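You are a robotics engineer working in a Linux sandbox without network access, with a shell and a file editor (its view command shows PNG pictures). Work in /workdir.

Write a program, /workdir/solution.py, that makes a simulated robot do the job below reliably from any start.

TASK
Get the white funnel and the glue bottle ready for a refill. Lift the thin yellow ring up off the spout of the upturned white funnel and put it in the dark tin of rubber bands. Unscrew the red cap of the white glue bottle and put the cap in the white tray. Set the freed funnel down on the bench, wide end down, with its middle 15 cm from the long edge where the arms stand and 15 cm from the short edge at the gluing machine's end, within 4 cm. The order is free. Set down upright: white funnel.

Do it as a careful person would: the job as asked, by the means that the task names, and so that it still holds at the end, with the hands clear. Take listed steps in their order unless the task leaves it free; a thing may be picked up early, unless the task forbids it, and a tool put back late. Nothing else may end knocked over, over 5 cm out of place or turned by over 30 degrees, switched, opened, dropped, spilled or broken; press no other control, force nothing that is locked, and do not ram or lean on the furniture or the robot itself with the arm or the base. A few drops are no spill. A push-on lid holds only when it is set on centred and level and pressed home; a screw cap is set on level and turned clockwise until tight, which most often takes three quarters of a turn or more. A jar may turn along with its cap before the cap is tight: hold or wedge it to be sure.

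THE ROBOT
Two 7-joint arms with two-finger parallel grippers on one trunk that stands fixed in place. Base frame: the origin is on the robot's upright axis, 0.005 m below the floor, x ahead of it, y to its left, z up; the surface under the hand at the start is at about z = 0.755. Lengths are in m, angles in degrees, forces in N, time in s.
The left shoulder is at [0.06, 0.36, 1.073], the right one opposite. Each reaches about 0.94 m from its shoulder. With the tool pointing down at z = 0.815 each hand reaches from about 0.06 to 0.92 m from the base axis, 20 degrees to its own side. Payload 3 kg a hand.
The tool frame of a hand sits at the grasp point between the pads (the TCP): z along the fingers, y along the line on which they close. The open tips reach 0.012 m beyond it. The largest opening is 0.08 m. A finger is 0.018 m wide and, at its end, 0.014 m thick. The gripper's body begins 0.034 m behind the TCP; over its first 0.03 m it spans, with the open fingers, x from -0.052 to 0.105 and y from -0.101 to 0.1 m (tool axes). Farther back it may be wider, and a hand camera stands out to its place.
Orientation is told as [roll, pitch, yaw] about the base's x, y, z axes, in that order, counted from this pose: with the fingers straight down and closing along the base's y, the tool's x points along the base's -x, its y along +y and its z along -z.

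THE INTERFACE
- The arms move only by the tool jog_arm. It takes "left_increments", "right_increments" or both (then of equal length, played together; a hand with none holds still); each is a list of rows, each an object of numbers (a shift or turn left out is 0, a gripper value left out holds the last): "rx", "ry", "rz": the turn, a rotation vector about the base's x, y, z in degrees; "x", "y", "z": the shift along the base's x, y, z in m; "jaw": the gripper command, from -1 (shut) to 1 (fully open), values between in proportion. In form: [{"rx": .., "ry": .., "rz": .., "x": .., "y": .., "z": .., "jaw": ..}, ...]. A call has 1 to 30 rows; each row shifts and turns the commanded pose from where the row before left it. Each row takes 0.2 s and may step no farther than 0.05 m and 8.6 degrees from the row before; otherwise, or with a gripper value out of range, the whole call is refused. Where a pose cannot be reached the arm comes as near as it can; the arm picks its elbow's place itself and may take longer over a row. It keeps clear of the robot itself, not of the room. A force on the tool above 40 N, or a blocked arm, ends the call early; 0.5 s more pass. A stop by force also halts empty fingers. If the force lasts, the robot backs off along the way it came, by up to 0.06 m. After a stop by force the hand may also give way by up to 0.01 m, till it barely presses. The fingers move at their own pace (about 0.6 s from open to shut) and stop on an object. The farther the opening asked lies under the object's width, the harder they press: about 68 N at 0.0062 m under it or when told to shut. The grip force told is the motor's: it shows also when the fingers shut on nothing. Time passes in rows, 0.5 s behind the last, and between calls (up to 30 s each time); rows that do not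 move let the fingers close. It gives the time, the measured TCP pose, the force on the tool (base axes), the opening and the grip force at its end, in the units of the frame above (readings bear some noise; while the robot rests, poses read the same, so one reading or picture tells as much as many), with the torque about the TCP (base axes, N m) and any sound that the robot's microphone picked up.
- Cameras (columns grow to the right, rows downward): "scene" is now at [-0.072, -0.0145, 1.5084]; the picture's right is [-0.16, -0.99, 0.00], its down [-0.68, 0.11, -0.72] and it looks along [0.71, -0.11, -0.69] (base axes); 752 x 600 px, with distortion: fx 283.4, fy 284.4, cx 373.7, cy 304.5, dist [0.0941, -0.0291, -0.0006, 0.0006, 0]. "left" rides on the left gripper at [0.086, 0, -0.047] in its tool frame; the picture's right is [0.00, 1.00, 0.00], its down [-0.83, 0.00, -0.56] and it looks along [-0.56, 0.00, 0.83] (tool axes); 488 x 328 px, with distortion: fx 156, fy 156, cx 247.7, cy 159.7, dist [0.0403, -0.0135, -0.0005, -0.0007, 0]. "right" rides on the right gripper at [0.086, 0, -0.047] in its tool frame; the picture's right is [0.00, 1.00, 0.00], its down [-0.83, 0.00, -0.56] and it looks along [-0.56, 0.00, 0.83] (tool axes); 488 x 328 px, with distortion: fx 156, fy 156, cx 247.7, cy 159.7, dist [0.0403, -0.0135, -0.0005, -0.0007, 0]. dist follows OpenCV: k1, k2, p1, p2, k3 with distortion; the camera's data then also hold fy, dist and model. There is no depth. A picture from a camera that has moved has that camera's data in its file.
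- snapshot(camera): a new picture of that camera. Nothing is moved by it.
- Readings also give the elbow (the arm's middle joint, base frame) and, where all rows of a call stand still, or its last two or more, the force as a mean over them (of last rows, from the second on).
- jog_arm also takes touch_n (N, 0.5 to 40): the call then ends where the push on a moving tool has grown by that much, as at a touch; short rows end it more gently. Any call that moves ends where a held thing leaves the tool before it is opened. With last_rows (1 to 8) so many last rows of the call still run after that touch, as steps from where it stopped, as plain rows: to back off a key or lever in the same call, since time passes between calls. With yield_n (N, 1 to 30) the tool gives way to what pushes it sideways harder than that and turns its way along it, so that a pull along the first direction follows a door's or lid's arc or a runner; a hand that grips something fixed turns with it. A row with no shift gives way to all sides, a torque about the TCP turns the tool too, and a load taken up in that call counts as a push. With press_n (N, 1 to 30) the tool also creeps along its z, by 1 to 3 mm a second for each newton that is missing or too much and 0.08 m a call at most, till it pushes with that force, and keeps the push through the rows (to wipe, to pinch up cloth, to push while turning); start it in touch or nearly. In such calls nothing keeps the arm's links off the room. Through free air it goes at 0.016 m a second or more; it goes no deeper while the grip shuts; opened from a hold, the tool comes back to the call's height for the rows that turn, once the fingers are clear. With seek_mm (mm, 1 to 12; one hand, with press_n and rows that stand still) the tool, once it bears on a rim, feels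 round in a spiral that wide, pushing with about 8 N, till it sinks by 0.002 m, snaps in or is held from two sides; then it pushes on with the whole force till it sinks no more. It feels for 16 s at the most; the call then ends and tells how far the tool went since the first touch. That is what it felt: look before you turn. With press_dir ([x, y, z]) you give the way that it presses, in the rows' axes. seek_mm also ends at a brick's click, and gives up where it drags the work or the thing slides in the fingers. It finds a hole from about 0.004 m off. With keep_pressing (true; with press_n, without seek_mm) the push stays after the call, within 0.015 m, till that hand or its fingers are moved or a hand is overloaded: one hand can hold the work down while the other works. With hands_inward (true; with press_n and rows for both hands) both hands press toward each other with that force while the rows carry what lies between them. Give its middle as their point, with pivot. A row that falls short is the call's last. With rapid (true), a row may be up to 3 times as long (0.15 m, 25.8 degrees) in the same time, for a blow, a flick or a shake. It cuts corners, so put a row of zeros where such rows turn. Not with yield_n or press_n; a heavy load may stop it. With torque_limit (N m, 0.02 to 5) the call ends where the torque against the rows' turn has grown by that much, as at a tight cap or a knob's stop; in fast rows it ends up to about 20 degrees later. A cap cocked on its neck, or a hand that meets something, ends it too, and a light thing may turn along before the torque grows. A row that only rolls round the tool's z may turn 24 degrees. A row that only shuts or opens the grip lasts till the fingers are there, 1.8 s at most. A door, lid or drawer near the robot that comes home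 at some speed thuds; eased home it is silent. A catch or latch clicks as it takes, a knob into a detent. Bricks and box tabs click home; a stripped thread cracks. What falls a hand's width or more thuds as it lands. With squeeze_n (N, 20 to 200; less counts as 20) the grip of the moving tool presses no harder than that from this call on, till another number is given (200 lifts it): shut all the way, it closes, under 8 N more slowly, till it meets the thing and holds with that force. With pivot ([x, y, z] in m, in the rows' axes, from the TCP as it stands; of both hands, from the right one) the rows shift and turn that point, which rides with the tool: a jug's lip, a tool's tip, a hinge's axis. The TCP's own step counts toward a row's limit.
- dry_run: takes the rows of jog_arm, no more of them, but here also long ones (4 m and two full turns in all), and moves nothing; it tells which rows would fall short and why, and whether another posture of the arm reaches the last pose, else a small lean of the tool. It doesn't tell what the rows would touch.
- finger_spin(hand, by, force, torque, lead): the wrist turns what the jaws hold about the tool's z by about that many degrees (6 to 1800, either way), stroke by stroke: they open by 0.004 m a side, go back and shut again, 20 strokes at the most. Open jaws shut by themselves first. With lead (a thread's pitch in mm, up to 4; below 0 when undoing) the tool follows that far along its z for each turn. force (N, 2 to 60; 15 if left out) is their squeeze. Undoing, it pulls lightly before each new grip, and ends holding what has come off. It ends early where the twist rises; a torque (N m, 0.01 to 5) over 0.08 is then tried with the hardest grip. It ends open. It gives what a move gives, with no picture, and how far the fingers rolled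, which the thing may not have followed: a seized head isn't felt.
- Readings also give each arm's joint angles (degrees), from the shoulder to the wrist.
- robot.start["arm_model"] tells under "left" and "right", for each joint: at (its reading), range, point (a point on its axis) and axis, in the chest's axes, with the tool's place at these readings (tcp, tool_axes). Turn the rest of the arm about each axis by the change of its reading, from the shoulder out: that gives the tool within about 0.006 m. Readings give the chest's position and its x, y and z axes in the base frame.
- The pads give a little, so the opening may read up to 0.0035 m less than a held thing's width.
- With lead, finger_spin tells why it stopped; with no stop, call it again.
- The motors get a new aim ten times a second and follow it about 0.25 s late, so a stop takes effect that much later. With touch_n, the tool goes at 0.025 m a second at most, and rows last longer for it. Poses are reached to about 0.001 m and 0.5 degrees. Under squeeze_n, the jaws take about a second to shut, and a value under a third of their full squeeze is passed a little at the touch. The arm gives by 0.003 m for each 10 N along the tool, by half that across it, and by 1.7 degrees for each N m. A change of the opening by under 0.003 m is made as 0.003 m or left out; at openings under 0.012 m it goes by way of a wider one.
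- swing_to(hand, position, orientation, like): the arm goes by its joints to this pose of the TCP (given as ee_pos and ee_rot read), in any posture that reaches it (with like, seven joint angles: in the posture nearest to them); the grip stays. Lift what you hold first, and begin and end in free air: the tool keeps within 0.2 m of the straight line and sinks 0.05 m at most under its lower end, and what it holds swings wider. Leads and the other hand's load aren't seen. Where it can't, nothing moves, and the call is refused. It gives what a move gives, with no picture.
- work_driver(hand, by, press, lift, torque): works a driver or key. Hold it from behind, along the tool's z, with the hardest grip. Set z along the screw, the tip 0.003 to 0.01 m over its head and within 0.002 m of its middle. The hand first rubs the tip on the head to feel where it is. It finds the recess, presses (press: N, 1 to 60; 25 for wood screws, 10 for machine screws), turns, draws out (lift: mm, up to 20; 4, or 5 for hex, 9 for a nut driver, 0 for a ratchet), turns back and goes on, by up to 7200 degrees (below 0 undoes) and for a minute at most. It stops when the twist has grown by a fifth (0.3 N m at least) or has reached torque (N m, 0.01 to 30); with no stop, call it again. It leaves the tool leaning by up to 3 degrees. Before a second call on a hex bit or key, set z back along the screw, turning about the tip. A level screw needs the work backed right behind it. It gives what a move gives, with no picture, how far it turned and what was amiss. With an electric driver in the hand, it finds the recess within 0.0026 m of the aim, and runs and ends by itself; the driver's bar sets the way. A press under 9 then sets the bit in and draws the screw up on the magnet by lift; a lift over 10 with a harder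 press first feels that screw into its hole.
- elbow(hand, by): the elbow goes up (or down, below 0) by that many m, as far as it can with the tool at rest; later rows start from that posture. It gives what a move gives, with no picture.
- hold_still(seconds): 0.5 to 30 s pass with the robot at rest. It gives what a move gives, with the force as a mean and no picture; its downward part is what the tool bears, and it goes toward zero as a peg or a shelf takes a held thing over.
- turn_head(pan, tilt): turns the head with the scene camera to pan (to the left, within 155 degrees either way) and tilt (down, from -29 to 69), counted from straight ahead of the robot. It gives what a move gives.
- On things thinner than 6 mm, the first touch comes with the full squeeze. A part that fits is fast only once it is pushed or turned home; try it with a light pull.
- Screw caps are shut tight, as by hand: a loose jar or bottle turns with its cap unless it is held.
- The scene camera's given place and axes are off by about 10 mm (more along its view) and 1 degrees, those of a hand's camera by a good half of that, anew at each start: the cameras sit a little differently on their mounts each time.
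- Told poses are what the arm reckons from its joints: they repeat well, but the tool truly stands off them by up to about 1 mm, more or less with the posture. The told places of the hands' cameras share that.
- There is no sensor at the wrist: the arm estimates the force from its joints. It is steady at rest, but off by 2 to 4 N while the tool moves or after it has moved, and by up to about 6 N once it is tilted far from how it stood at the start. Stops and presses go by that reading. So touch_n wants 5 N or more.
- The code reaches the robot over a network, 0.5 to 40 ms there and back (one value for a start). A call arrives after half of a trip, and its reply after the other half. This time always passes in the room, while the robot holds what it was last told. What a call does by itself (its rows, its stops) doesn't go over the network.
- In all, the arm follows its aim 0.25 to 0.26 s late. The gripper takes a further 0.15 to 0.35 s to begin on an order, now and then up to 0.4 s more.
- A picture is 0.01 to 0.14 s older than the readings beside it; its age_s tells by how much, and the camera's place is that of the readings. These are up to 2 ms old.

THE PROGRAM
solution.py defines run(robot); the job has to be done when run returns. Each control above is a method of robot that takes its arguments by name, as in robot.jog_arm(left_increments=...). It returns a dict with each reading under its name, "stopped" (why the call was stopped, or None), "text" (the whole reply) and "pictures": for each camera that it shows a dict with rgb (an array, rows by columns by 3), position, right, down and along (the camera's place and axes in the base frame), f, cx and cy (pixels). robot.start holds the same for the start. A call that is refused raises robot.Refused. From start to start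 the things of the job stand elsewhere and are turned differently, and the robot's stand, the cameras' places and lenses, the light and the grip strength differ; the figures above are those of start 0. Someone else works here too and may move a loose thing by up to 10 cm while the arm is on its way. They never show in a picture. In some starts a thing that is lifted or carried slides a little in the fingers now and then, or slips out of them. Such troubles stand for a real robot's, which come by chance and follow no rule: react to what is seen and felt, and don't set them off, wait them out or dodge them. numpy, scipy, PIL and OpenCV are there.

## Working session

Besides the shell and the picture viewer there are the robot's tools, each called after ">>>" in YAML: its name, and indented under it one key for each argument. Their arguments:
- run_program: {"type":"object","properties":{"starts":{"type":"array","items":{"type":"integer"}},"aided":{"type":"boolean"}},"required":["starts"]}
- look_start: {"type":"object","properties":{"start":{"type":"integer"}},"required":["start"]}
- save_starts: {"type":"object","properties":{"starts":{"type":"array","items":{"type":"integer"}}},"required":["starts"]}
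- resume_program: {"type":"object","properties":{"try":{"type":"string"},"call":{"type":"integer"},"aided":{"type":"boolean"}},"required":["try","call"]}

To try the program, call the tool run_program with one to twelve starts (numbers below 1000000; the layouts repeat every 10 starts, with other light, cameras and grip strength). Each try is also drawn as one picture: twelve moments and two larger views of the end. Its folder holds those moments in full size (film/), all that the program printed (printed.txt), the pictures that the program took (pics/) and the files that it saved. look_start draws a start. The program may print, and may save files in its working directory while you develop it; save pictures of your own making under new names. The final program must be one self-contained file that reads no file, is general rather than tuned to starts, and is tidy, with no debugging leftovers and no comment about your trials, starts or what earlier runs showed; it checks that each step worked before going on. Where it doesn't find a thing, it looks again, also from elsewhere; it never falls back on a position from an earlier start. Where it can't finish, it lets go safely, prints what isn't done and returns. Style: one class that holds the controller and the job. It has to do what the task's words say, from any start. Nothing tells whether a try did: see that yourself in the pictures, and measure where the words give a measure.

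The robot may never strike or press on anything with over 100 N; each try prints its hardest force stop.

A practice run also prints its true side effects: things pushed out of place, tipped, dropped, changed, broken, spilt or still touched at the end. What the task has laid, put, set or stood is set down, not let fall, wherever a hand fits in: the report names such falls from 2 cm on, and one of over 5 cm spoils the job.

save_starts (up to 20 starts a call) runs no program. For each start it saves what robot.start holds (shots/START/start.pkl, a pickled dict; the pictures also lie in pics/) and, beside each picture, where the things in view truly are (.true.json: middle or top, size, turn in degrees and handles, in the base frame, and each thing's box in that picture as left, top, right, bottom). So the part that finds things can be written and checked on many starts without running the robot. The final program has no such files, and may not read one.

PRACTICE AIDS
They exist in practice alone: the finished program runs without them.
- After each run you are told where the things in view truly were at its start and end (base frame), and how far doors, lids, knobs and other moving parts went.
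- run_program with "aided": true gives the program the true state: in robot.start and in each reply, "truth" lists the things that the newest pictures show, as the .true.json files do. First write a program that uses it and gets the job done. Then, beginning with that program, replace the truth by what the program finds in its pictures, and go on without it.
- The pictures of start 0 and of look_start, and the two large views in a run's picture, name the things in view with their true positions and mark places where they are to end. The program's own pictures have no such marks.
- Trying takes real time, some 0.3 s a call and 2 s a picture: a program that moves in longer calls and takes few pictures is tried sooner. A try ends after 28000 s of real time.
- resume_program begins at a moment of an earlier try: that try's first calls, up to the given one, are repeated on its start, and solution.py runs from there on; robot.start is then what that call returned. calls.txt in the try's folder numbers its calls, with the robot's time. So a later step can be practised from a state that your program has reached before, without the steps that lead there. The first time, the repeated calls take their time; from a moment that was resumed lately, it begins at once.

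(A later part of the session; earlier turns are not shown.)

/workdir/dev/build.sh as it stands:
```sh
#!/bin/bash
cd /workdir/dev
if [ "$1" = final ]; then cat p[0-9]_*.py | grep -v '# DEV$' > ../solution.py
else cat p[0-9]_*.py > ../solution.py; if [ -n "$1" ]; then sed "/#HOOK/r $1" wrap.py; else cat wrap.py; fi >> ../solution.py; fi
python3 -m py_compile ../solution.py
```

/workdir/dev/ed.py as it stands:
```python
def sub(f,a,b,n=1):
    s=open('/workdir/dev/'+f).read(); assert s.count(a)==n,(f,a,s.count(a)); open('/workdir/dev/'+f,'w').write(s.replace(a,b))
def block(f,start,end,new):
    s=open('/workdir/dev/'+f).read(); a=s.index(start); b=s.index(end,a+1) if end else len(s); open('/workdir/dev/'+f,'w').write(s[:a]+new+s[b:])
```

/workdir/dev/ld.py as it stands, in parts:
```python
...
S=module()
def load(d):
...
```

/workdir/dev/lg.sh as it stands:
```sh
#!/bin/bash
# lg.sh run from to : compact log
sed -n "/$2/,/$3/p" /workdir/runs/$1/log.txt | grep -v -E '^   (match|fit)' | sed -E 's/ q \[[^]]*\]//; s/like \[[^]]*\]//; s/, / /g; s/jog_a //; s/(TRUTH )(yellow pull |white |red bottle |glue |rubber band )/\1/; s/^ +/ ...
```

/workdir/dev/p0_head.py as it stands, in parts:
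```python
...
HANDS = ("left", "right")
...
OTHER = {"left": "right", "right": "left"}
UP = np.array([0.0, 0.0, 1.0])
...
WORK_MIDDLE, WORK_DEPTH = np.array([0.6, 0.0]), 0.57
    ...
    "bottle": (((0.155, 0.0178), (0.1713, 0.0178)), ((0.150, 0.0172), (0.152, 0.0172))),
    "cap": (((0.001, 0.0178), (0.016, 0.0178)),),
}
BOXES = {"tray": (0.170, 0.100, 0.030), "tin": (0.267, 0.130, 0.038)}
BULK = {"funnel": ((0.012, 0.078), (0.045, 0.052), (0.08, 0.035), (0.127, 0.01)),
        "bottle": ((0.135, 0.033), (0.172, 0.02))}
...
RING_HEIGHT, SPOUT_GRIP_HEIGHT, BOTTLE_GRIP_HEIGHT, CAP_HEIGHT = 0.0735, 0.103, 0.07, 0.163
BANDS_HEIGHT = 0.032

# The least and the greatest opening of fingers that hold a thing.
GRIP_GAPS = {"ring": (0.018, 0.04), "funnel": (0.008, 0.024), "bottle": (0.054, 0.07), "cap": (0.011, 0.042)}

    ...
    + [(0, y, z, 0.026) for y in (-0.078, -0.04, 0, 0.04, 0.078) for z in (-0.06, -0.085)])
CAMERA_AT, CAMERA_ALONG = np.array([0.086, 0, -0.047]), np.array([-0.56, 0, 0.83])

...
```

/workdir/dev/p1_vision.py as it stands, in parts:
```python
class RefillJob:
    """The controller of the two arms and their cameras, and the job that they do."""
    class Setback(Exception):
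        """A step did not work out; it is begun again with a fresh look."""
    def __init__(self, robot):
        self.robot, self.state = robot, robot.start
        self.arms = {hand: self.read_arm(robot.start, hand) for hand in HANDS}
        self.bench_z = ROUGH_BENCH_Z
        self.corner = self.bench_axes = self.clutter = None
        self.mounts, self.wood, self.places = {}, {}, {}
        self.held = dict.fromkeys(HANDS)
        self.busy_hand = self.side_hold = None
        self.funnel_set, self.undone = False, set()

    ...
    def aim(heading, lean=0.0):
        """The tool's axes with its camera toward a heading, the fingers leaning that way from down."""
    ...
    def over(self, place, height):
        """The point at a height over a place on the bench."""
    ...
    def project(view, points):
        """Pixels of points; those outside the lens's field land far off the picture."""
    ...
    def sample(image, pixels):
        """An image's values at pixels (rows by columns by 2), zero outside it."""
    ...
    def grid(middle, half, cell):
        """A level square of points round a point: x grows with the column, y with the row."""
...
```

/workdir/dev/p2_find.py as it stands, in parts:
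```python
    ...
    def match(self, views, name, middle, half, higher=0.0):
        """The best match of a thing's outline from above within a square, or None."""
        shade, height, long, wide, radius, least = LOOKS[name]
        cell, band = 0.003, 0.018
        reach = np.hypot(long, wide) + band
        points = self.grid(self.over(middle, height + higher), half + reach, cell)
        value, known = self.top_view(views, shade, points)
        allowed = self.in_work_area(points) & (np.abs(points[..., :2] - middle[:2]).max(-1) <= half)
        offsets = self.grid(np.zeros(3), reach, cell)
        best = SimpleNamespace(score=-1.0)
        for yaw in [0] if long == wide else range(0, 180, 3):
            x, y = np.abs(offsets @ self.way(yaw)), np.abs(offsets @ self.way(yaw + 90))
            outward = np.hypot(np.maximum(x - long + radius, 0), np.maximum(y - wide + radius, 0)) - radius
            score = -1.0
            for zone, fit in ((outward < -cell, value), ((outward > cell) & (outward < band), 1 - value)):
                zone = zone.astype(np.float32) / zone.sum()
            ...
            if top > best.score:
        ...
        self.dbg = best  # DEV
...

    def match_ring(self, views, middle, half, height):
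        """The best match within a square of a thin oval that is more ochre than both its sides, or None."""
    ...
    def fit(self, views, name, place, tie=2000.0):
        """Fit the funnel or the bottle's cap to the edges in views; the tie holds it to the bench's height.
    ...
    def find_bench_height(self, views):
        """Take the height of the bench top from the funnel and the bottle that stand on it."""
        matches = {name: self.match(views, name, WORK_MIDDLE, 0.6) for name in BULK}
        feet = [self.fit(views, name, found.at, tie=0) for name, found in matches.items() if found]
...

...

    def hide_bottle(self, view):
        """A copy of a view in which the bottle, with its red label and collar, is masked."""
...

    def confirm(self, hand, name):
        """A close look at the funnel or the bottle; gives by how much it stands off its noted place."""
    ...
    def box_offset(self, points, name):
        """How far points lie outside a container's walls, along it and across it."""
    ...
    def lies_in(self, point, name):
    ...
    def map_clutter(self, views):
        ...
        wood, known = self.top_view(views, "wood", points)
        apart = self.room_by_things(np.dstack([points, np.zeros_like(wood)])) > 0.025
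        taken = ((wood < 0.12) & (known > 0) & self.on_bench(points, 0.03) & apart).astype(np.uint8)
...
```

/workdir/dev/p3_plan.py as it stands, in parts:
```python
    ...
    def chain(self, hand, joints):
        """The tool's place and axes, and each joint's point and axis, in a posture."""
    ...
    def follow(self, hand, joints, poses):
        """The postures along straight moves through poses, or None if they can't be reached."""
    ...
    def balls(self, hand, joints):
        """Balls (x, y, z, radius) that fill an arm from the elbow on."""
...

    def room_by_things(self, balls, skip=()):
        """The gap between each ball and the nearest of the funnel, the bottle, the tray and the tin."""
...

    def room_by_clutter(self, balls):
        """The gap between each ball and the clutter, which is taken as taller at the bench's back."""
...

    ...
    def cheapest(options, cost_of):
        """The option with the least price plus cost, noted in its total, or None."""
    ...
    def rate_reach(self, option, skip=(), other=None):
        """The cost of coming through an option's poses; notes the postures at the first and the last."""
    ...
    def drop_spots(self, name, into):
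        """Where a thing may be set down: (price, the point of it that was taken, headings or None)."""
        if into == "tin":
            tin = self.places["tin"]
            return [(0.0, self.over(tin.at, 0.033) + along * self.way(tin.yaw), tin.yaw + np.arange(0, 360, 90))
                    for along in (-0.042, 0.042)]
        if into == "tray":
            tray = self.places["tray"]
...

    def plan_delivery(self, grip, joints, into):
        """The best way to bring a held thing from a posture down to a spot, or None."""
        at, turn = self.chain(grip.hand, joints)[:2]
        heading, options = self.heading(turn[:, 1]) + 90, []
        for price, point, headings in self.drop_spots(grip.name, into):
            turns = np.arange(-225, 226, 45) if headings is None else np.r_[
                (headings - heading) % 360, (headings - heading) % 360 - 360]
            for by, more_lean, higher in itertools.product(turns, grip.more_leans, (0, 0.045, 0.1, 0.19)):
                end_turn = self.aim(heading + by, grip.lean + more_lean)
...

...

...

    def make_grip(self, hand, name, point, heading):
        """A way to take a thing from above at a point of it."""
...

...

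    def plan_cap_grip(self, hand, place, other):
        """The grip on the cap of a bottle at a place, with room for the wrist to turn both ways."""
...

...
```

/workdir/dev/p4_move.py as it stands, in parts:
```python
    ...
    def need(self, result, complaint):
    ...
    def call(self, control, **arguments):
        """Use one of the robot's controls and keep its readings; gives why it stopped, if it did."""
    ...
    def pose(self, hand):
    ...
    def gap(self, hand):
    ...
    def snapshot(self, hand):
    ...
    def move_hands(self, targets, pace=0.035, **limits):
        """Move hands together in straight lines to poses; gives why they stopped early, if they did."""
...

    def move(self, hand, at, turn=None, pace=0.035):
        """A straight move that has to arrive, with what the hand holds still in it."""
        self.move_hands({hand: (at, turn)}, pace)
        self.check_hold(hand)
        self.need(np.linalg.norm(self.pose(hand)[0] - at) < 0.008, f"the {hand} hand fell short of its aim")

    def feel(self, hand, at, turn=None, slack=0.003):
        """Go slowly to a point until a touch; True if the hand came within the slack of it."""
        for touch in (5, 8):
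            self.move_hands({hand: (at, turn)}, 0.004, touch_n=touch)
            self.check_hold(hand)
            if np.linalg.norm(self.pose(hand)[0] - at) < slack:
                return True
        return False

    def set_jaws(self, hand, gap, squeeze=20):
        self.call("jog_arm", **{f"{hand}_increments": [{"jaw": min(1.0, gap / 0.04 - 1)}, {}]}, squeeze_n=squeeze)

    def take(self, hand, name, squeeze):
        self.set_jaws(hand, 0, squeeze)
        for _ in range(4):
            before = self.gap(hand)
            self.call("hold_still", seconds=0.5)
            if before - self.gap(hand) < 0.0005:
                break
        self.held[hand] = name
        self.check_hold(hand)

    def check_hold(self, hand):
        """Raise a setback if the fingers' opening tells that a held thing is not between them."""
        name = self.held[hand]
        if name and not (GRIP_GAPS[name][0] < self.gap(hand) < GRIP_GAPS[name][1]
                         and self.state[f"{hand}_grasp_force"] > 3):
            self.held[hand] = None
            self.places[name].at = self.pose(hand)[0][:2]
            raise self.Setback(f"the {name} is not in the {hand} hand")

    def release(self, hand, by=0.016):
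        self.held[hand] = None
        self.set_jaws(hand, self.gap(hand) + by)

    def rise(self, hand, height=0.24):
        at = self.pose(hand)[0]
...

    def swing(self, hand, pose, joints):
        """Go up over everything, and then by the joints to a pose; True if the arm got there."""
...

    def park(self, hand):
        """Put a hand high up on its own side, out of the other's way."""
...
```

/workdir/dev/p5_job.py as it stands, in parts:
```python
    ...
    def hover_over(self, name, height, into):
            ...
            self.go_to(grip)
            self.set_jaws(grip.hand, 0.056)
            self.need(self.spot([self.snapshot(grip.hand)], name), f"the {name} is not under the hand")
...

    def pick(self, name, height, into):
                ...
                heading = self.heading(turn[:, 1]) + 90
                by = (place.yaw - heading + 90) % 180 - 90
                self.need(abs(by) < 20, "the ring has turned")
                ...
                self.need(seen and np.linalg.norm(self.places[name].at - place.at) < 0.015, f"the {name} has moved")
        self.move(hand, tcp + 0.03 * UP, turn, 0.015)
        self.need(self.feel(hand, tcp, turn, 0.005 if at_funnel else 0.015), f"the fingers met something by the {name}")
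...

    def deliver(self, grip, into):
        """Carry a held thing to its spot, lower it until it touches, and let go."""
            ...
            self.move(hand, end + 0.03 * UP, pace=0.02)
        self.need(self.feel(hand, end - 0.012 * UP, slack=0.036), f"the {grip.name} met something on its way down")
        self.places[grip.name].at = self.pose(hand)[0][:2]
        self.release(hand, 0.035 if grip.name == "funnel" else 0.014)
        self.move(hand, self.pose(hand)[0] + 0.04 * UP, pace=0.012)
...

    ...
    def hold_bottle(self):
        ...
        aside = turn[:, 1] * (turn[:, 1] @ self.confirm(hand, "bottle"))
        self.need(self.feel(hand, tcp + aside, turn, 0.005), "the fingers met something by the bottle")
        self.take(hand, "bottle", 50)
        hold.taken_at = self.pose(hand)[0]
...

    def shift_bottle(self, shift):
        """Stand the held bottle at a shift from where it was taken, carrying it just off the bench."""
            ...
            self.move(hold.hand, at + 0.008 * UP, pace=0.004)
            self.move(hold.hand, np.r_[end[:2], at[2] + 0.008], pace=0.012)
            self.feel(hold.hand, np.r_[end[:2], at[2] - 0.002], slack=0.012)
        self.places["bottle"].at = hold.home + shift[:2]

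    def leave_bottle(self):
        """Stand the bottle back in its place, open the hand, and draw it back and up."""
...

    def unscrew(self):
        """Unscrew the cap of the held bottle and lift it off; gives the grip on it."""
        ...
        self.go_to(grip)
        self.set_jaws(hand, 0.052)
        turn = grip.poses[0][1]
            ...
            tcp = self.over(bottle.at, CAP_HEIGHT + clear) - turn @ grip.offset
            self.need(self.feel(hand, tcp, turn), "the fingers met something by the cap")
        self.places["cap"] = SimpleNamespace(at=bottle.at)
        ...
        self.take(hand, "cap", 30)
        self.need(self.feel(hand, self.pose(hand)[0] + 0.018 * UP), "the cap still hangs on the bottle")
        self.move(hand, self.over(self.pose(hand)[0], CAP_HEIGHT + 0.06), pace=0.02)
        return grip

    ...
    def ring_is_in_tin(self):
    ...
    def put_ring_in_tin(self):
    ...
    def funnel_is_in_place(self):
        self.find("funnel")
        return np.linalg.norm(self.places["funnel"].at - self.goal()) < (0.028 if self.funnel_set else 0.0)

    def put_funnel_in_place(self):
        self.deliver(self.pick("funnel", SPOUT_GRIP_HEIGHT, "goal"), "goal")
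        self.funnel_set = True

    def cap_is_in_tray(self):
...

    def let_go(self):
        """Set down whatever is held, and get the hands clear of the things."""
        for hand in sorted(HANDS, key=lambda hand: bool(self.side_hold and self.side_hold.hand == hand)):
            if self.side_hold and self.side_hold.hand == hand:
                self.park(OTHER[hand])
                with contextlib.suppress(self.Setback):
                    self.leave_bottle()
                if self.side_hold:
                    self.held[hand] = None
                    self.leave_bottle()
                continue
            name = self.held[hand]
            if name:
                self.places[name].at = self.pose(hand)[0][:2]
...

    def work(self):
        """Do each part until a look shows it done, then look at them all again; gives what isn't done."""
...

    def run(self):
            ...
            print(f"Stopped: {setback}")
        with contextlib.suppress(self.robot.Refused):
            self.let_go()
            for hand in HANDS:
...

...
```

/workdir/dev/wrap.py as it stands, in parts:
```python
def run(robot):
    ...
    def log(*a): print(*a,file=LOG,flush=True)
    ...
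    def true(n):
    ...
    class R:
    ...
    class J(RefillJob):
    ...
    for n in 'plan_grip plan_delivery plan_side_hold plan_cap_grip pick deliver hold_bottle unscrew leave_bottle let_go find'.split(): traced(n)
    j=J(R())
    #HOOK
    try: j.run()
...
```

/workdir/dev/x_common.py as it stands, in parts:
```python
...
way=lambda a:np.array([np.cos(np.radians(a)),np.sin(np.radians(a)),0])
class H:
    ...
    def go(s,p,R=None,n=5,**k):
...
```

```bash
cd /workdir/dev && cp -r . /tmp/dev_backup_ctx3 2>/dev/null; cat > e1.py <<'EOF'
from ed import *
# ---- constants
sub('p0_head.py','''GRIP_GAPS = {"ring": (0.018, 0.04),''','''GRIP_GAPS = {"ring": (0.02, 0.07),''')
sub('p0_head.py','''CAMERA_AT, CAMERA_ALONG''','''FINGER_BALLS = ((0.007, 0.004, 0.008), (0.009, -0.012, 0.01), (0.012, -0.027, 0.012))  # y from the pad, z, radius
CAMERA_AT, CAMERA_ALONG''')
sub('p0_head.py','''BANDS_HEIGHT = 0.032''','''BANDS_HEIGHT, COLLAR_HEIGHT = 0.032, 0.151''')
# ---- finding
sub('p2_find.py','''        offsets = self.grid(np.zeros(3), reach, cell)
''','''        if name != "cap":
            allowed &= self.room_on_bench(points, (name,)) > 0.01
        offsets = self.grid(np.zeros(3), reach, cell)
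''')
block('p2_find.py','''        matches = {name: self.match(views, name, WORK_MIDDLE''','''    def hide_bottle''','''        heights, weights = [], []
        for name, weight in (("funnel", 3), ("bottle", 1)):
            found = self.match(views, name, WORK_MIDDLE, 0.6)
            foot, share = self.fit(views, name, found.at, tie=0) if found else (None, 0)
            if share > 0.6:
                heights.append(foot[2])
                weights.append(weight)
        if heights:
            self.bench_z = float(np.average(heights, weights=weights))
        return bool(heights)

    def spot(self, views, name, half=0.16):
        """Find a thing in views, near where it was last, and note its place. True if found."""
        middle = self.places[name].at if name in self.places and half < 0.5 else WORK_MIDDLE
        search = self.match if name in BOXES else self.spot_round if name in BULK else self.spot_small
        found = search(views, name, middle, half)
        if found:
            self.places[name] = found
        return bool(found)

    def spot_round(self, views, name, middle, half):
        """The funnel or the capped bottle, fitted where it was last and where it seems to be now."""
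        guesses = [place.at for place in (self.places.get(name), self.match(views, name, middle, half)) if place]
        foot, share = max((self.fit(views, name, at) for at in guesses), key=lambda fit: fit[1], default=(None, 0))
        return SimpleNamespace(at=foot[:2]) if share > 0.62 else None

    def spot_small(self, views, name, middle, half):
        """The ring or the cap, wherever it lies: on the funnel, on the bands in the tin, or lower."""
        if name == "ring":
            self.spot(views, "funnel", half)
            found = self.match_ring(views, self.places["funnel"].at, 0.022, RING_HEIGHT)
            if found:
                return found
        else:
            views = [self.hide_bottle(view) for view in views]
        options = []
        for level, near, within in ((0.0, middle, half), (BANDS_HEIGHT, self.places["tin"].at, 0.14)):
            found = (self.match_ring(views, near, within, level + 0.004) if name == "ring"
                     else self.match(views, name, near, within, level))
            if found and self.lies_in(found.at, "tin") == bool(level):
                options.append(found)
        return max(options, key=lambda option: option.score, default=None)

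''')
sub('p2_find.py','''self.room_by_things(np.dstack([points, np.zeros_like(wood)])) > 0.025''','''self.room_on_bench(points) > 0.025''')
block('p3_plan.py','''    def room_by_things''','''    def room_by_clutter''','''    def room_by_things(self, balls, skip=(), hollow=False):
        """The gap between each ball and the nearest of the funnel, the bottle, the tray and the tin."""
        heights, gaps = balls[..., 2] - self.bench_z, np.full(balls.shape[:-1], np.inf)
        for name in self.places.keys() & {*BULK, *BOXES} - set(skip):
            if name in BOXES:
                offset = self.box_offset(balls, name)
                inside = np.maximum(-offset.max(-1), 0) if hollow else 0
                tiers = [(BOXES[name][2], np.linalg.norm(np.maximum(offset, 0), axis=-1) + inside)]
            else:
                apart = np.linalg.norm(balls[..., :2] - self.places[name].at, axis=-1)
                tiers = [(top, np.maximum(apart - radius, 0)) for top, radius in BULK[name]]
            for top, aside in tiers:
                gaps = np.minimum(gaps, np.hypot(aside, np.maximum(heights - top, 0)))
        return gaps - balls[..., 3]

    def room_on_bench(self, points, skip=()):
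        """How far the places under points lie from the nearest of those things."""
        return self.room_by_things(points[..., :2] @ np.eye(2, 4) + (0, 0, self.bench_z, 0), skip)

''')
EOF
python3 e1.py && cat t13.py t11.py
```

```text
from ld import *
from multiprocessing import Pool
def one(d):
    cv2.setNumThreads(1); rng=np.random.default_rng(0)
    j,st,view=load(d); out=[]; zs=[]; false=[]
    if j.corner is None: return [],[],[]
    Z=st['T']['bench back strip']['top'][2]; V=[view(i) for i in range(10)]; keep=j.bench_z
    j.bench_z=.755; row=[]
    for n in S.BULK:
        m=j.match(V,n,S.WORK_MIDDLE,.6); f,s=j.fit(V,n,m.at,0); row+=[(f[2]-Z)*1e3,s]
    zs.append(row); j.bench_z=Z+.0007; seen=set()
    for l in open(d+'/log.txt'):
        w=l.split()
        if w[:1]!=['fit'] or int(w[1][1:])<10: continue
        i,n=int(w[1][1:]),w[2]; r=st['views'][i]; o=r['T'][n]
        c=np.array(o['centre'][:2])-(0.01*j.way(o['yaw'])[:2] if n=='funnel' else 0)
        key=(n,)+tuple(np.round(np.r_[r['at'],c],2))
        if key in seen or o['centre'][2]-Z>.09 or o['tilt']>3: continue
        seen.add(key); v=view(i); p=j.over(c,.16 if n=='bottle' else .03)
        if j.sample(v.free,j.project(v,p[None,None])).min()>.99:
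            f,s=j.fit([v],n,c+rng.normal(0,.002,2)); out.append((n,d[-11:],i,np.linalg.norm(v.at-p),s,np.linalg.norm(f[:2]-c)*1e3))
        if n=='funnel':
            m=j.match([v],n,np.array(r['T']['tray']['centre'][:2]),.06)
            if m and np.linalg.norm(m.at-c)>.06: false.append((m.score,j.fit([v],n,m.at)[1]))
    return out,zs,false
R=Pool(2).map(one,glob.glob('../runs/009_start*')+glob.glob('../runs/010_start*'))
O,Zs,F=(sum((r[k] for r in R),[]) for k in range(3)); np.set_printoptions(suppress=True,linewidth=150)
print('z err/share funnel,bottle\n',np.percentile(Zs,[0,10,50,90,100],axis=0).round(2).T); print('tray as funnel',len(F),np.percentile(F,[50,90,97,100],axis=0).round(2).T)
for n in S.BULK:
    for lo,hi in((0,.11),(.11,.2),(.2,1)):
        A=np.array([o[4:] for o in O if o[0]==n and lo<o[3]<=hi])
        if len(A): print(n,lo,len(A),np.percentile(A[:,0],[0,3,10,50]).round(2),np.percentile(A[:,1],[50,90,97,100]).round(1))
for o in O:
    if o[4]<.65 or o[5]>6: print(o[:3],np.round(o[3:],2))
from ld import *
ims=[]
for d in sorted(glob.glob('../runs/00[89]_start*')):
    L=[l.split() for l in open(d+'/log.txt') if 'match' in l and ' cap ' in l and ' ok ' in l]
    if not L: continue
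    j,st,view=load(d); i=int(L[0][1][1:]); v=view(i); c=np.array(v.T['cap']['centre'])
    b=j.match([v],"cap",j.places["tray"].at,.16); c=c if np.linalg.norm(c[:2]-b.at)<.02 and c[2]-j.bench_z<.03 else j.over(b.at,.012); foot,share=j.fit([v],'cap',b.at)
    px=j.project(v,c); cv2.circle(v.free,(int(px[0]),int(px[1])),22,0,-1)
    j.match([v],'cap',c[:2],.4); f=j.dbg; f2,s2=j.fit([v],'cap',f.at)
    print(d[-7:],'true %.2f share %.2f'%(b.score,share),((b.at-c[:2])*1e3).round(),((foot[:2]-c[:2])*1e3).round(1),'z',round(c[2]-j.bench_z,3),v.T['cap']['tilt'],'| false %.2f share %.2f'%(f.score,s2),j.from_edges(f.at).round(2))
    for p in (c,j.over(f.at,.012)): ims.append(label(j.sample(v.rgb,j.project(v,j.grid(p,0.07,0.001))),d[-2:]))
tile(ims,8)
```

```bash
cd /workdir/dev && cat > t14.py <<'EOF'
from ld import *
from multiprocessing import Pool
NS=SimpleNamespace
def one(d):
    cv2.setNumThreads(1); rng=np.random.default_rng(0)
    j,st,view=load(d); out=[]
    if j.corner is None: return []
    Z=st['T']['bench back strip']['top'][2]; j.bench_z=Z+.0007; seen=set()
    for i,r in enumerate(st['views']):
        if i<10 or i>45: continue
        T=r['T']; C={n:np.array(T[n]['centre'][:2])-(0.01*j.way(T[n]['yaw'])[:2] if n=='funnel' else 0) for n in T}
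        key=tuple(np.round(np.r_[r['at'],C['funnel'],C['cap']],2))
        if key in seen: continue
        seen.add(key); v=view(i)
        for n in S.BULK:
            if T[n]['centre'][2]-Z>.09 or T[n]['tilt']>3: continue
            kind=n if n=='funnel' or (np.linalg.norm(C['cap']-C['bottle'])<.01) else 'open'
            for moved in (0,1):
                for m in S.BULK: j.places[m]=NS(at=C[m])
                j.places[n]=NS(at=C[n]+rng.normal(0,.002,2)+moved*rng.uniform(.03,.1)*j.way(rng.uniform(0,360))[:2])
                f=j.spot_round([v],n,j.places[n].at,.16)
                p=j.over(C[n],.16 if n=='bottle' else .03); vis=j.sample(v.free,j.project(v,p[None,None])).min()>.99
                out.append((kind,moved,vis,d[-11:],i,np.linalg.norm(v.at-p),np.linalg.norm(f.at-C[n])*1e3 if f else np.nan,j.fit([v],n,f.at)[1] if f else 0,getattr(j.dbg,'score',0)))
    return out
O=sum(Pool(2).map(one,glob.glob('../runs/009_start*')+glob.glob('../runs/010_start*')),[])
pickle.dump(O,open('/tmp/O.pkl','wb')); np.set_printoptions(suppress=True,linewidth=150)
for k in('funnel','bottle','open'):
    for mv in(0,1):
        for vis in(True,False):
            e=np.array([o[6] for o in O if o[:3]==(k,mv,vis)]); g=e[np.isfinite(e)]
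            print(k,mv,vis,len(e),'found',len(g),np.percentile(g,[50,90,97,100]).round(1) if len(g) else '', 'bad',(g>8).sum())
EOF
time python3 t14.py
```

```text
funnel 0 True 389 found 380 [1.2 2.8 5.2 7.4] bad 0
funnel 0 False 138 found 24 [1.3 3.6 3.8 3.9] bad 0
funnel 1 True 389 found 367 [1.2 2.6 5.2 7.4] bad 0
funnel 1 False 138 found 20 [1.5 3.5 3.7 3.8] bad 0
bottle 0 True 205 found 205 [1.1 2.7 3.1 4.4] bad 0
bottle 0 False 260 found 26 [  1.8  94.7 119.4 122.3] bad 5
bottle 1 True 205 found 179 [ 1.   2.6  3.3 42.4] bad 3
bottle 1 False 260 found 11 [  7.6 118.9 121.2 122.3] bad 4
open 0 True 18 found 5 [1.7 2.6 3.1 3.2] bad 0
open 0 False 48 found 1 [110.1 110.1 110.1 110.1] bad 1
open 1 True 18 found 0  bad 0
open 1 False 48 found 0  bad 0
real	1m11.693s
user	2m13.433s
sys	0m1.317s
```

```bash
cd /workdir/dev && python3 -c "
import pickle,numpy as np
O=pickle.load(open('/tmp/O.pkl','rb')); np.set_printoptions(suppress=True)
for o in O:
    if o[6]>8 or (o[0]=='open' and o[2] and not o[1]) or (o[0]=='funnel' and o[1]==0 and o[2] and not o[6]<6): print(o[:5],np.round(o[5:],2))
g=np.array([o[5:] for o in O if o[:3]==('bottle',0,True)])
for lo,hi in((0,.11),(.11,.2),(.2,.35),(.35,1)):
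    s=g[(g[:,0]>lo)&(g[:,0]<=hi)]; print(lo,len(s),np.percentile(s[:,2],[0,5,50]).round(2),np.percentile(s[:,3],[0,5,50]).round(2))
"
```

```text
('funnel', 0, np.True_, '009_start13', 19) [0.51  nan 0.   0.55]
('open', 0, np.True_, '009_start19', 30) [0.46  nan 0.   0.7 ]
('open', 0, np.True_, '009_start19', 33) [ 0.66  3.25  0.65 -0.  ]
('open', 0, np.True_, '009_start19', 37) [0.28  nan 0.   0.52]
('open', 0, np.True_, '009_start19', 39) [0.29 1.75 0.64 0.13]
('open', 0, np.True_, '009_start19', 41) [0.23  nan 0.   0.21]
('open', 0, np.True_, '009_start19', 43) [0.23  nan 0.   0.28]
('funnel', 0, np.True_, '009_start16', 34) [0.39  nan 0.   0.63]
('funnel', 0, np.True_, '009_start16', 35) [0.35  nan 0.   0.45]
('funnel', 0, np.True_, '009_start16', 36) [0.31  nan 0.   0.34]
('open', 0, np.True_, '009_start16', 40) [0.19  nan 0.   0.36]
('bottle', 0, np.False_, '009_start17', 24) [  0.63 118.5    0.65   0.61]
('bottle', 1, np.False_, '009_start17', 24) [  0.63 118.85   0.63   0.6 ]
('open', 0, np.True_, '009_start11', 35) [0.22 1.74 0.67 0.08]
('open', 0, np.True_, '009_start11', 37) [0.21 0.58 0.63 0.17]
('open', 0, np.True_, '009_start11', 38) [0.49  nan 0.   0.28]
('open', 0, np.True_, '009_start11', 39) [0.33  nan 0.   0.08]
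('open', 0, np.True_, '009_start11', 40) [0.47  nan 0.   0.51]
('open', 0, np.True_, '009_start11', 41) [0.21 0.96 0.7  0.17]
('bottle', 0, np.False_, '009_start25', 24) [  0.66 122.26   0.75   0.66]
('bottle', 1, np.False_, '009_start25', 24) [  0.66 122.26   0.75   0.65]
('bottle', 1, np.True_, '010_start25', 31) [ 0.14 42.41  0.82 -1.  ]
('open', 0, np.False_, '010_start22', 35) [  0.39 110.13   0.71   0.5 ]
('funnel', 0, np.True_, '010_start22', 37) [0.26 6.88 0.96 0.57]
('funnel', 0, np.True_, '010_start22', 38) [0.42 7.39 1.   0.64]
('funnel', 0, np.True_, '010_start26', 28) [0.4   nan 0.   0.67]
('funnel', 0, np.True_, '010_start26', 29) [0.37  nan 0.   0.43]
('funnel', 0, np.True_, '010_start26', 30) [0.33  nan 0.   0.37]
('open', 0, np.True_, '010_start26', 34) [0.18  nan 0.   0.36]
('open', 0, np.True_, '010_start26', 36) [0.26  nan 0.   0.26]
('bottle', 0, np.False_, '010_start17', 11) [ 0.3  79.4   0.71  0.65]
('bottle', 1, np.False_, '010_start17', 11) [ 0.3  79.46  0.74  0.63]
('bottle', 0, np.False_, '010_start17', 14) [ 0.3  79.85  0.74  0.65]
('bottle', 1, np.False_, '010_start17', 14) [ 0.3  79.58  0.74  0.62]
('funnel', 0, np.True_, '010_start17', 29) [ 0.67   nan  0.   -0.7 ]
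('funnel', 0, np.True_, '010_start17', 30) [0.63  nan 0.   0.03]
('bottle', 0, np.False_, '010_start20', 14) [  0.43 109.61   0.69   0.68]
('funnel', 0, np.True_, '010_start20', 22) [0.31 6.5  0.94 0.68]
('bottle', 1, np.True_, '010_start12', 25) [ 0.51 20.52  0.83  0.  ]
('open', 0, np.True_, '010_start12', 44) [0.23  nan 0.   0.24]
('bottle', 1, np.True_, '010_start24', 25) [ 0.13 13.13  1.   -1.  ]
('open', 0, np.True_, '010_start24', 30) [0.31  nan 0.   0.39]
('open', 0, np.True_, '010_start29', 30) [0.47  nan 0.   0.66]
0 12 [0.84 0.85 0.96] [-1. -1. -1.]
0.11 75 [0.94 1.   1.  ] [-1.   -1.    0.93]
0.2 94 [1. 1. 1.] [0.44 0.8  0.93]
0.35 24 [1. 1. 1.] [0.   0.69 0.81]
```

```bash
cd /workdir/dev && grep -h "fit v9 bottle" ../runs/009_*/log.txt ../runs/010_*/log.txt | awk '{print $4}' | sort -n | head -5; cat > e2.py <<'EOF'
from ed import *
sub('p0_head.py','''    "cap": (((0.001, 0.0178), (0.016, 0.0178)),),
}
''','''}
LEAST_SHARES = {"funnel": 0.62, "bottle": 0.85}
''')
sub('p2_find.py','share > 0.62 else None','share > LEAST_SHARES[name] else None')
sub('p2_find.py','            if share > 0.6:\n','            if share > LEAST_SHARES[name]:\n')
# ---- planning
sub('p3_plan.py','''            return [(0.0, self.over(tin.at, 0.033) + along * self.way(tin.yaw), tin.yaw + np.arange(0, 360, 90))
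                    for along in (-0.042, 0.042)]
''','''            return [(abs(skew) / 30, self.over(tin.at, BANDS_HEIGHT + 0.004) + along * self.way(tin.yaw),
                     tin.yaw + 90 + skew) for along in (-0.042, 0.042) for skew in (0, -30, 30)]
''')
sub('p3_plan.py','''(price, the point of it that was taken, headings or None)."""
        if into == "tin":
''','''(price, the point of it that was taken, its yaw if that matters)."""
        if into == "tin":
            # The ring lies across the tin, so that it stays on top of the bands.
''')
block('p3_plan.py','''        heading, options = self.heading(turn[:, 1]) + 90, []''','''            for by, more_lean, higher''','''        heading, options = self.heading(turn[:, 1]) + 90, []
        joints = np.clip(joints, self.arms[grip.hand].low + 6, self.arms[grip.hand].high - 6)
        for price, point, yaw in self.drop_spots(grip.name, into):
            turns = range(-225, 226, 45) if yaw is None else (yaw + grip.skew - heading) % 180 + np.arange(-360, 360, 180)
''')
block('p3_plan.py','''    def make_grip''','''    def plan_cap_grip''','''    def make_grip(self, hand, name, point, heading, skew=0):
        """A way to take a thing from above at a point of it; the skew is the angle off the ring's length."""
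        grip = SimpleNamespace(hand=hand, name=name, skew=skew, lean=0.0, offset=np.zeros(3), opening=0.056,
                               lift=0.07, hover=0.1, more_leans=(0, 12, 25),
                               load=np.array([(0, 0, 0.005, 0.022), (0, 0.025, 0, 0.015), (0, -0.025, 0, 0.015)]))
        if name == "funnel":
            grip.lift, grip.hover, grip.more_leans = 0.012, 0.012, (0,)
            grip.load = np.array([(*(0.055 * self.way(angle)[:2]), SPOUT_GRIP_HEIGHT - 0.008, 0.008)
                                  for angle in range(0, 360, 20)])
        elif name == "cap":
            grip.offset, grip.opening = 0.005 * UP, 0.052
        elif point[2] - self.bench_z > 0.06:
            # On the funnel the hand leans, so that its palm stays beside the tip of the spout.
            grip.lean, grip.more_leans = 45.0, (0, 12)
            grip.offset = self.aim(0, grip.lean).T @ (0.004, 0, -0.011)
        else:
            grip.offset, grip.opening = 0.0085 * UP, np.interp(abs(skew), (0, 60), (0.046, 0.08))
        turn = self.aim(heading + skew, grip.lean)
        tcp = point - turn @ grip.offset
        grip.poses = [(self.over(tcp, 0.24), turn), (tcp, turn)]
        return grip

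    def rate_fingers(self, grip):
        """A cost for the nearness of a grip's open fingers to the things around."""
        tcp, turn = grip.poses[-1]
        balls = np.array([(*(tcp + turn @ (0, side * (grip.opening / 2 + y), z)), radius)
                          for side in (-1, 1) for y, z, radius in FINGER_BALLS])
        room = self.room_by_things(balls, hollow=True).min()
        return 600 * max(0, 0.005 - room)

    def plan_grip(self, name, height, into):
        """The best grip on a loose thing, with a view to where it is to go."""
        place, at_funnel, options = self.places[name], height > 0.06, []
        headings = (place.yaw, place.yaw + 180) if name == "ring" else range(0, 360, 30 if at_funnel else 15)
        skews = (0, -25, 25, 90) if name == "ring" and not at_funnel else (0,)
        for hand, heading, skew in itertools.product(HANDS, headings, skews):
            grip = self.make_grip(hand, name, self.over(place.at, height), heading, skew)
            change = Rotation.from_matrix(grip.poses[0][1] @ self.pose(hand)[1].T).magnitude()
            grip.price = (0.3 * change + 0.5 * (hand != self.busy_hand) + 0.3 * np.sqrt(abs(skew))
                          + (0 if at_funnel else self.rate_fingers(grip)))
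            options.append(grip)

        def cost_of(grip):
            cost = self.rate_reach(grip, ("funnel",) if at_funnel else ())
            if np.isfinite(cost):
                tcp, turn = grip.poses[-1]
                lifted = self.follow(grip.hand, grip.last, [(tcp + grip.lift * UP, turn)])
                delivery = lifted and self.plan_delivery(grip, lifted[-1], into)
                cost += delivery.total if delivery else 20
            return cost

        return self.need(self.cheapest(options, cost_of), f"no way to take the {name}")

''')
# ---- moving
block('p4_move.py','''    def move(self''','''    def rise''','''    def move(self, hand, at, turn=None, pace=0.035):
        """A straight move that has to arrive, with what the hand holds still in it."""
        for _ in range(3):
            stopped = self.move_hands({hand: (at, turn)}, pace)
            self.check_hold(hand)
            if "left the tool" not in (stopped or ""):
                break
        self.need(np.linalg.norm(self.pose(hand)[0] - at) < 0.008, f"the {hand} hand fell short of its aim")

    def feel(self, hand, at, turn=None):
        """Go slowly to a point, or until a touch is felt twice at one place; gives the distance left."""
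        left = np.inf
        for _ in range(6):
            stopped = self.move_hands({hand: (at, turn)}, 0.003, touch_n=5)
            self.check_hold(hand)
            before, left = left, np.linalg.norm(self.pose(hand)[0] - at)
            if not stopped or left < 0.002 or before - left < 0.002:
                break
        return left

    def set_jaws(self, hand, gap, squeeze=20):
        self.call("jog_arm", **{f"{hand}_increments": [{"jaw": min(1.0, gap / 0.04 - 1)}, {}]}, squeeze_n=squeeze)

    def settle_jaws(self, hand):
        """Wait until shutting fingers have come to rest."""
        for _ in range(6):
            before = self.gap(hand)
            self.call("hold_still", seconds=0.5)
            if abs(before - self.gap(hand)) < 0.0005 and self.state[f"{hand}_grasp_force"] > 5:
                break

    def take(self, hand, name, squeeze):
        self.set_jaws(hand, 0, squeeze)
        self.settle_jaws(hand)
        self.held[hand] = name
        self.check_hold(hand)

    def check_hold(self, hand):
        """Open the hand and raise a setback if its fingers tell that a held thing is not between them."""
        name = self.held[hand]
        if name and self.state[f"{hand}_grasp_force"] < 5:
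            self.settle_jaws(hand)
        if name and not GRIP_GAPS[name][0] < self.gap(hand) < GRIP_GAPS[name][1]:
            self.release(hand, 0.04)
            raise self.Setback(f"the {name} is not in the {hand} hand")

    def release(self, hand, by):
        """Open a hand by so much; what it held is noted as lying there."""
        if self.held[hand] not in (None, "bottle"):
            self.places[self.held[hand]].at = self.pose(hand)[0][:2]
        self.held[hand] = None
        self.set_jaws(hand, self.gap(hand) + by)

''')
# ---- job
sub('p5_job.py','self.set_jaws(grip.hand, 0.056)','self.set_jaws(grip.hand, grip.opening)')
sub('p5_job.py','by = (place.yaw - heading + 90) % 180 - 90','by = (place.yaw + grip.skew - heading + 90) % 180 - 90')
block('p5_job.py','''        self.move(hand, tcp + 0.03 * UP, turn, 0.015)''','''    def deliver''','''        self.move(hand, tcp + 0.04 * UP, turn, 0.015)
        if at_funnel:
            self.need(self.feel(hand, tcp, turn) < 0.004, f"the fingers met something by the {name}")
            self.confirm(hand, "funnel")
        else:
            self.need(self.feel(hand, tcp - 0.005 * UP, turn) < 0.014, f"the fingers met something by the {name}")
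            self.move(hand, self.pose(hand)[0] + 0.001 * UP)
        self.take(hand, name, 30)
        taken_at = self.pose(hand)[0]
        if at_funnel and name == "ring":
            self.move(hand, taken_at + 0.018 * UP, pace=0.006)
            self.confirm(hand, "funnel")
        self.move(hand, taken_at + grip.lift * UP, pace=0.012)
        return grip

''')
sub('p5_job.py','''self.need(self.feel(hand, end - 0.012 * UP, slack=0.036), f"the {grip.name} met something on its way down")
        self.places[grip.name].at = self.pose(hand)[0][:2]
''','''self.need(self.feel(hand, end - 0.012 * UP) < 0.031, f"the {grip.name} met something on its way down")
''')
sub('p5_job.py','''self.need(self.feel(hand, tcp + aside, turn, 0.005), ''','''self.need(self.feel(hand, tcp + aside, turn) < 0.005, ''')
sub('p5_job.py','''self.take(hand, "bottle", 50)''','''self.take(hand, "bottle", 40)''')
sub('p5_job.py','''at[2] + 0.008], pace=0.012)
            self.feel(hold.hand, np.r_[end[:2], at[2] - 0.002], slack=0.012)''','''at[2] + 0.008], pace=0.008)
            self.feel(hold.hand, np.r_[end[:2], at[2] - 0.001])''')
block('p5_job.py','''    def leave_bottle''','''    def unscrew''','''    def open_from_bottle(self, hand):
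        """Open the hand round the bottle; True unless the collar is seen to go along with a finger."""
        before = self.snapshot(hand)
        self.release(hand, 0.08)
        collar = self.project(before, self.over(self.places["bottle"].at, COLLAR_HEIGHT))
        patch = cv2.getRectSubPix(before.rgb, (130, 70), tuple(map(float, collar)))
        area = cv2.getRectSubPix(self.snapshot(hand).rgb, (130 + 80, 70 + 20), tuple(map(float, collar)))
        column = cv2.minMaxLoc(cv2.matchTemplate(area, patch, cv2.TM_CCOEFF_NORMED))[3][0]
        self.dbg = (before.gap, column - 40, collar)  # DEV
        return abs(column - 40) < 11

    def free_bottle(self, hand):
        """Let go of the bottle; where it clings to a finger, rock the open hand and try again."""
        at, turn = self.pose(hand)
        for by in (6, 8, 10, 10, 12, 12):
            if self.open_from_bottle(hand):
                return
            for angle in (-by, 3, 0):
                self.move_hands({hand: (at, turn @ Rotation.from_euler("y", angle, degrees=True).as_matrix())})
            self.take(hand, "bottle", 20)
        raise self.Setback("the bottle clings to a finger")

    def leave_bottle(self):
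        """Stand the bottle back in its place, open the hand, and draw it back and up."""
        hand = self.side_hold.hand
        if self.held[hand]:
            with contextlib.suppress(self.Setback):
                self.shift_bottle(np.zeros(3))
        if self.held[hand]:
            self.free_bottle(hand)
        else:
            self.set_jaws(hand, 0.08)
        at, turn = self.pose(hand)
        back = np.clip(0.089 - (self.places["bottle"].at - at[:2]) @ turn[:2, 2], 0, 0.089)
        self.move_hands({hand: (at - back * turn[:, 2], None)}, 0.015)
        self.rise(hand, 0.34)
        self.side_hold = None

''')
sub('p5_job.py','''self.set_jaws(hand, 0.052)''','''self.set_jaws(hand, grip.opening)''')
sub('p5_job.py','''self.need(self.feel(hand, tcp, turn), "the fingers met something by the cap")''','''self.need(self.feel(hand, tcp, turn) < 0.003, "the fingers met something by the cap")''')
sub('p5_job.py','''        self.need(self.feel(hand, self.pose(hand)[0] + 0.018 * UP), "the cap still hangs on the bottle")
        self.move(hand, self.over(self.pose(hand)[0], CAP_HEIGHT + 0.06), pace=0.02)
''','''        self.need(self.feel(hand, self.pose(hand)[0] + 0.018 * UP) < 0.003, "the cap still hangs on the bottle")
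        self.move(hand, self.over(self.pose(hand)[0], CAP_HEIGHT + 0.055), pace=0.02)
        self.ease_wrist(hand)
''')
sub('p4_move.py','''    def swing(self''','''    def ease_wrist(self, hand):
        """Roll the hand until its last joint is well within its range."""
        arm, joints = self.arms[hand], self.joints(hand)
        by = np.clip(joints[6], arm.low[6] + 60, arm.high[6] - 60) - joints[6]
        if by:
            at, turn = self.pose(hand)
            roll = Rotation.from_rotvec(by * self.chain(hand, joints)[3][6], degrees=True)
            self.move(hand, at, roll.as_matrix() @ turn)

    def swing(self''')
sub('p5_job.py','''< (0.028 if self.funnel_set else 0.0)''','''< 0.03''')
sub('p5_job.py','''        self.funnel_set = True
''','')
sub('p1_vision.py','''self.funnel_set, self.undone = False, set()''','''self.undone = set()''')
block('p5_job.py','''    def let_go''','''    def work''','''    def let_go(self):
        """Set down whatever is held, and get the hands clear of the things."""
        for hand in [OTHER[self.side_hold.hand]] if self.side_hold else HANDS:
            if self.held[hand]:
                with contextlib.suppress(self.Setback):
                    self.feel(hand, self.over(self.pose(hand)[0], 0.01))
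                    self.release(hand, 0.02)
            self.rise(hand)
        if self.side_hold:
            self.park(OTHER[self.side_hold.hand])
            self.leave_bottle()

''')
sub('p5_job.py','''        with contextlib.suppress(self.robot.Refused):
            self.let_go()''','''        with contextlib.suppress(self.Setback, self.robot.Refused):
            self.let_go()''')
# ---- wrap
sub('wrap.py','''    j=J(R())
''','''    def ofb(s,h):
        r=RefillJob.open_from_bottle(s,h); log('   CLING' if not r else '   free',s.dbg); return r
    J.open_from_bottle=ofb
    def restore(d):
        st=pickle.load(open('/workdir/runs/%s/state.pkl'%d,'rb'))
        for k in('mounts','wood','corner','bench_axes','bench_z','places','clutter','arms'): setattr(j,k,st[k])
        T.update({k:v for k,v in st['T'].items() if k not in T}); j.survey=lambda:None; j.call('hold_still',seconds=.5)
    if 'arm_model' not in robot.start: J.read_arm=staticmethod(lambda s,h:None)
    j=J(R())
''')
EOF
python3 e2.py; grep -n "^ *118\|^ *119\|^ *120" ../runs/010_start12/calls.txt
cat > h_repick.py <<'EOF'
    restore('010_start12'); j.busy_hand='left'
    for h in HANDS: j.snapshot(h)
    j.places['funnel'].at=true('funnel'); j.places['ring'].at=true('ring')
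    def only():
        log('in tin',j.ring_is_in_tin()); j.put_ring_in_tin(); log('in tin',j.ring_is_in_tin())
    j.work=only
EOF
./build.sh h_repick.py
```

```text
0.00
0.37
0.41
0.45
0.49
118:118 151.4 s jog_arm
119:119 153.0 s jog_arm
120:120 154.0 s hold_still
```

>>> resume_program:
  try: "010_start12"
  call: 119
  aided: true

```text
start 12: the program ran to its end; ended at 184 s after 23 calls; force stops 0; side effects: yellow pull ring was let fall 4 cm into its place; picture: runs/021_start12/film.png
truly, at the start (base frame, m): yellow pull ring middle [0.418, 0.149, 0.826], turned 126.0 degrees; rubber band tin middle [0.773, 0.201, 0.772], turned 110.0 degrees; glue bottle middle [0.605, -0.317, 0.837], turned 118.0 degrees; white work tray middle [0.532, -0.126, 0.768], turned 162.0 degrees; white funnel middle [0.412, 0.158, 0.815], turned 126.0 degrees; bench back strip top [0.522, -0.318, 0.753], turned 95.0 degrees; red bottle cap middle [0.605, -0.317, 0.916], turned 118.0 degrees; batch card middle [0.693, -0.183, 0.762], turned 104.0 degrees; tangle of rubber bands middle [0.716, 0.271, 0.772], turned 110.0 degrees; glued block of batch cards middle [0.689, -0.188, 0.758], turned 97.0 degrees; rubber stamp middle [0.697, -0.313, 0.793], turned 95.0 degrees; tangle of rubber bands middle [0.745, 0.19, 0.772], turned 110.0 degrees; tangle of rubber bands middle [0.773, 0.291, 0.772], turned 110.0 degrees; tangle of rubber bands middle [0.801, 0.211, 0.772], turned 110.0 degrees; tangle of rubber bands middle [0.774, 0.111, 0.772], turned 110.0 degrees; glue pot lid middle [0.845, -0.007, 0.836], turned 95.0 degrees
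truly, at the end (base frame, m): yellow pull ring middle [0.757, 0.138, 0.789], turned -135.0 degrees; rubber band tin middle [0.773, 0.202, 0.772], turned 110.0 degrees; glue bottle middle [0.605, -0.317, 0.837], turned 118.0 degrees; white work tray middle [0.532, -0.126, 0.768], turned 162.0 degrees; white funnel middle [0.402, 0.15, 0.815], turned 126.0 degrees; bench back strip top [0.522, -0.318, 0.753], turned 95.0 degrees; red bottle cap middle [0.605, -0.317, 0.916], turned 118.0 degrees; large shoe heel middle [0.699, -0.514, 0.76], turned 98.0 degrees; small shoe heel middle [0.708, -0.459, 0.762], turned -60.0 degrees; rubber stamp middle [0.697, -0.313, 0.793], turned 95.0 degrees; medium shoe heel middle [0.72, -0.574, 0.763], turned 116.0 degrees
Stopped: the ring is not in the left hand
Done.
```

```bash
cd /workdir/dev && cat > t15.py <<'EOF'
from ld import *
from multiprocessing import Pool
def one(d):
    cv2.setNumThreads(1)
    j,st,view=load(d)
    if j.corner is None or 'bench back strip' not in st['T']: return None
    Z=st['T']['bench back strip']['top'][2]; V=[view(i) for i in range(10)]; j.places={}; j.bench_z=.755
    row=[j.fit(V,n,j.match(V,n,S.WORK_MIDDLE,.6).at,0)[1] for n in S.BULK]
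    j.find_bench_height(V); row.append((j.bench_z-Z)*1e3)
    for n in (*S.BULK,*S.BOXES):
        o=V[9].T[n]; c=np.array(o['centre'][:2])-(0.01*j.way(o['yaw'])[:2] if n=='funnel' else 0)
        row.append(np.linalg.norm(j.places[n].at-c)*1e3 if j.spot(V,n,.6) else 999)
    return row
R=[r for r in Pool(2).map(one,sum((glob.glob('../runs/%s_start*'%a) for a in sys.argv[1:]),[])) if r]
np.set_printoptions(suppress=True,linewidth=150); print(np.percentile(R,[0,10,50,90,100],axis=0).round(2))
EOF
python3 t15.py 009 010; ./lg.sh 021_start12 find ZZZ | head -60
```

```text
[[ 0.88  0.91 -1.34  0.07  0.4   1.    1.  ]
 [ 0.9   1.   -0.33  0.22  0.53  1.    3.16]
 [ 0.94  1.    0.72  0.65  0.79  2.    4.36]
 [ 0.97  1.    1.29  1.51  1.68  2.98  5.83]
 [ 0.98  1.    2.17  1.86  1.9   3.16  7.  ]]
> find ['ring']
in tin True
> pick ['ring' 0.036000000000000004 'tin']
> plan_grip 0.0s {'hand': 'left' 'price': 4.13 'total': 4.49}
#8 160s swing l [0.7606 0.1348 0.9937] F [-0.2 -1.4 0.6] g 0.0 51.8   
#9 162s l [0.7606 0.1349 0.9937] F [-0.3 -1.4 0.5] g 0.0799 0.1   
#12 164s l [0.7605 0.1348 0.8742] F [1.9 -1.5 -0.3] g 0.0799 0.0   
#15 167s l [0.7602 0.1339 0.8381] F [1.0 0.1 -0.7] g 0.0799 0.0   
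#16 170s l [0.7622 0.1339 0.8027] F [1.6 -1.1 -0.8] g 0.0799 0.0   STOP stopped in row 14 (left hand): the force on the tool chang
#17 171s l [0.7619 0.1341 0.8029] F [1.2 -1.2 -0.1] g 0.0799 0.0   STOP stopped in row 3 (left hand): the force on the tool change
#18 172s l [0.7618 0.1342 0.8036] F [0.8 -1.3 -1.8] g 0.0799 0.1   
TRUTH ring [0.757 0.139 0.789] -135.0 179
#19 177s l [0.7617 0.1343 0.804] F [1.8 -0.4 -1.9] g 0.0 38.8   
#21 180s l [0.7617 0.1342 0.804] F [1.8 -0.3 -1.9] g 0.04 0.0   
SETBACK in pick the ring is not in the left hand
> let_go []
#22 181s l [0.7619 0.1335 0.9935] F [1.1 -2.1 -1.1] g 0.04 0.0   
#23 184s swing l [0.4603 0.4705 1.1136] F [1.8 -2.4 -1.2] g 0.04 0.1   
```

```bash
cd /workdir/dev && cat >> h_repick.py <<'EOF'
    j.rate_fingers=lambda g:0
EOF
./build.sh h_repick.py
```

```text
(no output)
```

>>> resume_program:
  try: "010_start12"
  call: 119
  aided: true

```text
start 12: the program ran to its end; ended at 181 s after 23 calls; force stops 0; side effects: yellow pull ring was let fall 4 cm into its place; picture: runs/022_start12/film.png
truly, at the start (base frame, m): yellow pull ring middle [0.418, 0.149, 0.826], turned 126.0 degrees; rubber band tin middle [0.773, 0.201, 0.772], turned 110.0 degrees; glue bottle middle [0.605, -0.317, 0.837], turned 118.0 degrees; white work tray middle [0.532, -0.126, 0.768], turned 162.0 degrees; white funnel middle [0.412, 0.158, 0.815], turned 126.0 degrees; bench back strip top [0.522, -0.318, 0.753], turned 95.0 degrees; red bottle cap middle [0.605, -0.317, 0.916], turned 118.0 degrees; batch card middle [0.693, -0.183, 0.762], turned 104.0 degrees; tangle of rubber bands middle [0.716, 0.271, 0.772], turned 110.0 degrees; glued block of batch cards middle [0.689, -0.188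, 0.758], turned 97.0 degrees; rubber stamp middle [0.697, -0.313, 0.793], turned 95.0 degrees; tangle of rubber bands middle [0.745, 0.19, 0.772], turned 110.0 degrees; tangle of rubber bands middle [0.773, 0.291, 0.772], turned 110.0 degrees; tangle of rubber bands middle [0.801, 0.211, 0.772], turned 110.0 degrees; tangle of rubber bands middle [0.774, 0.111, 0.772], turned 110.0 degrees; glue pot lid middle [0.845, -0.007, 0.836], turned 95.0 degrees
truly, at the end (base frame, m): yellow pull ring middle [0.761, 0.134, 0.789], turned -137.0 degrees; rubber band tin middle [0.774, 0.201, 0.772], turned 110.0 degrees; glue bottle middle [0.605, -0.317, 0.837], turned 118.0 degrees; white work tray middle [0.532, -0.126, 0.768], turned 162.0 degrees; white funnel middle [0.402, 0.15, 0.815], turned 126.0 degrees; bench back strip top [0.522, -0.318, 0.753], turned 95.0 degrees; red bottle cap middle [0.605, -0.317, 0.916], turned 118.0 degrees; large shoe heel middle [0.699, -0.514, 0.76], turned 98.0 degrees; small shoe heel middle [0.708, -0.459, 0.762], turned -60.0 degrees; rubber stamp middle [0.697, -0.313, 0.793], turned 95.0 degrees; medium shoe heel middle [0.72, -0.574, 0.763], turned 116.0 degrees
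Stopped: the ring is not in the left hand
Done.
```

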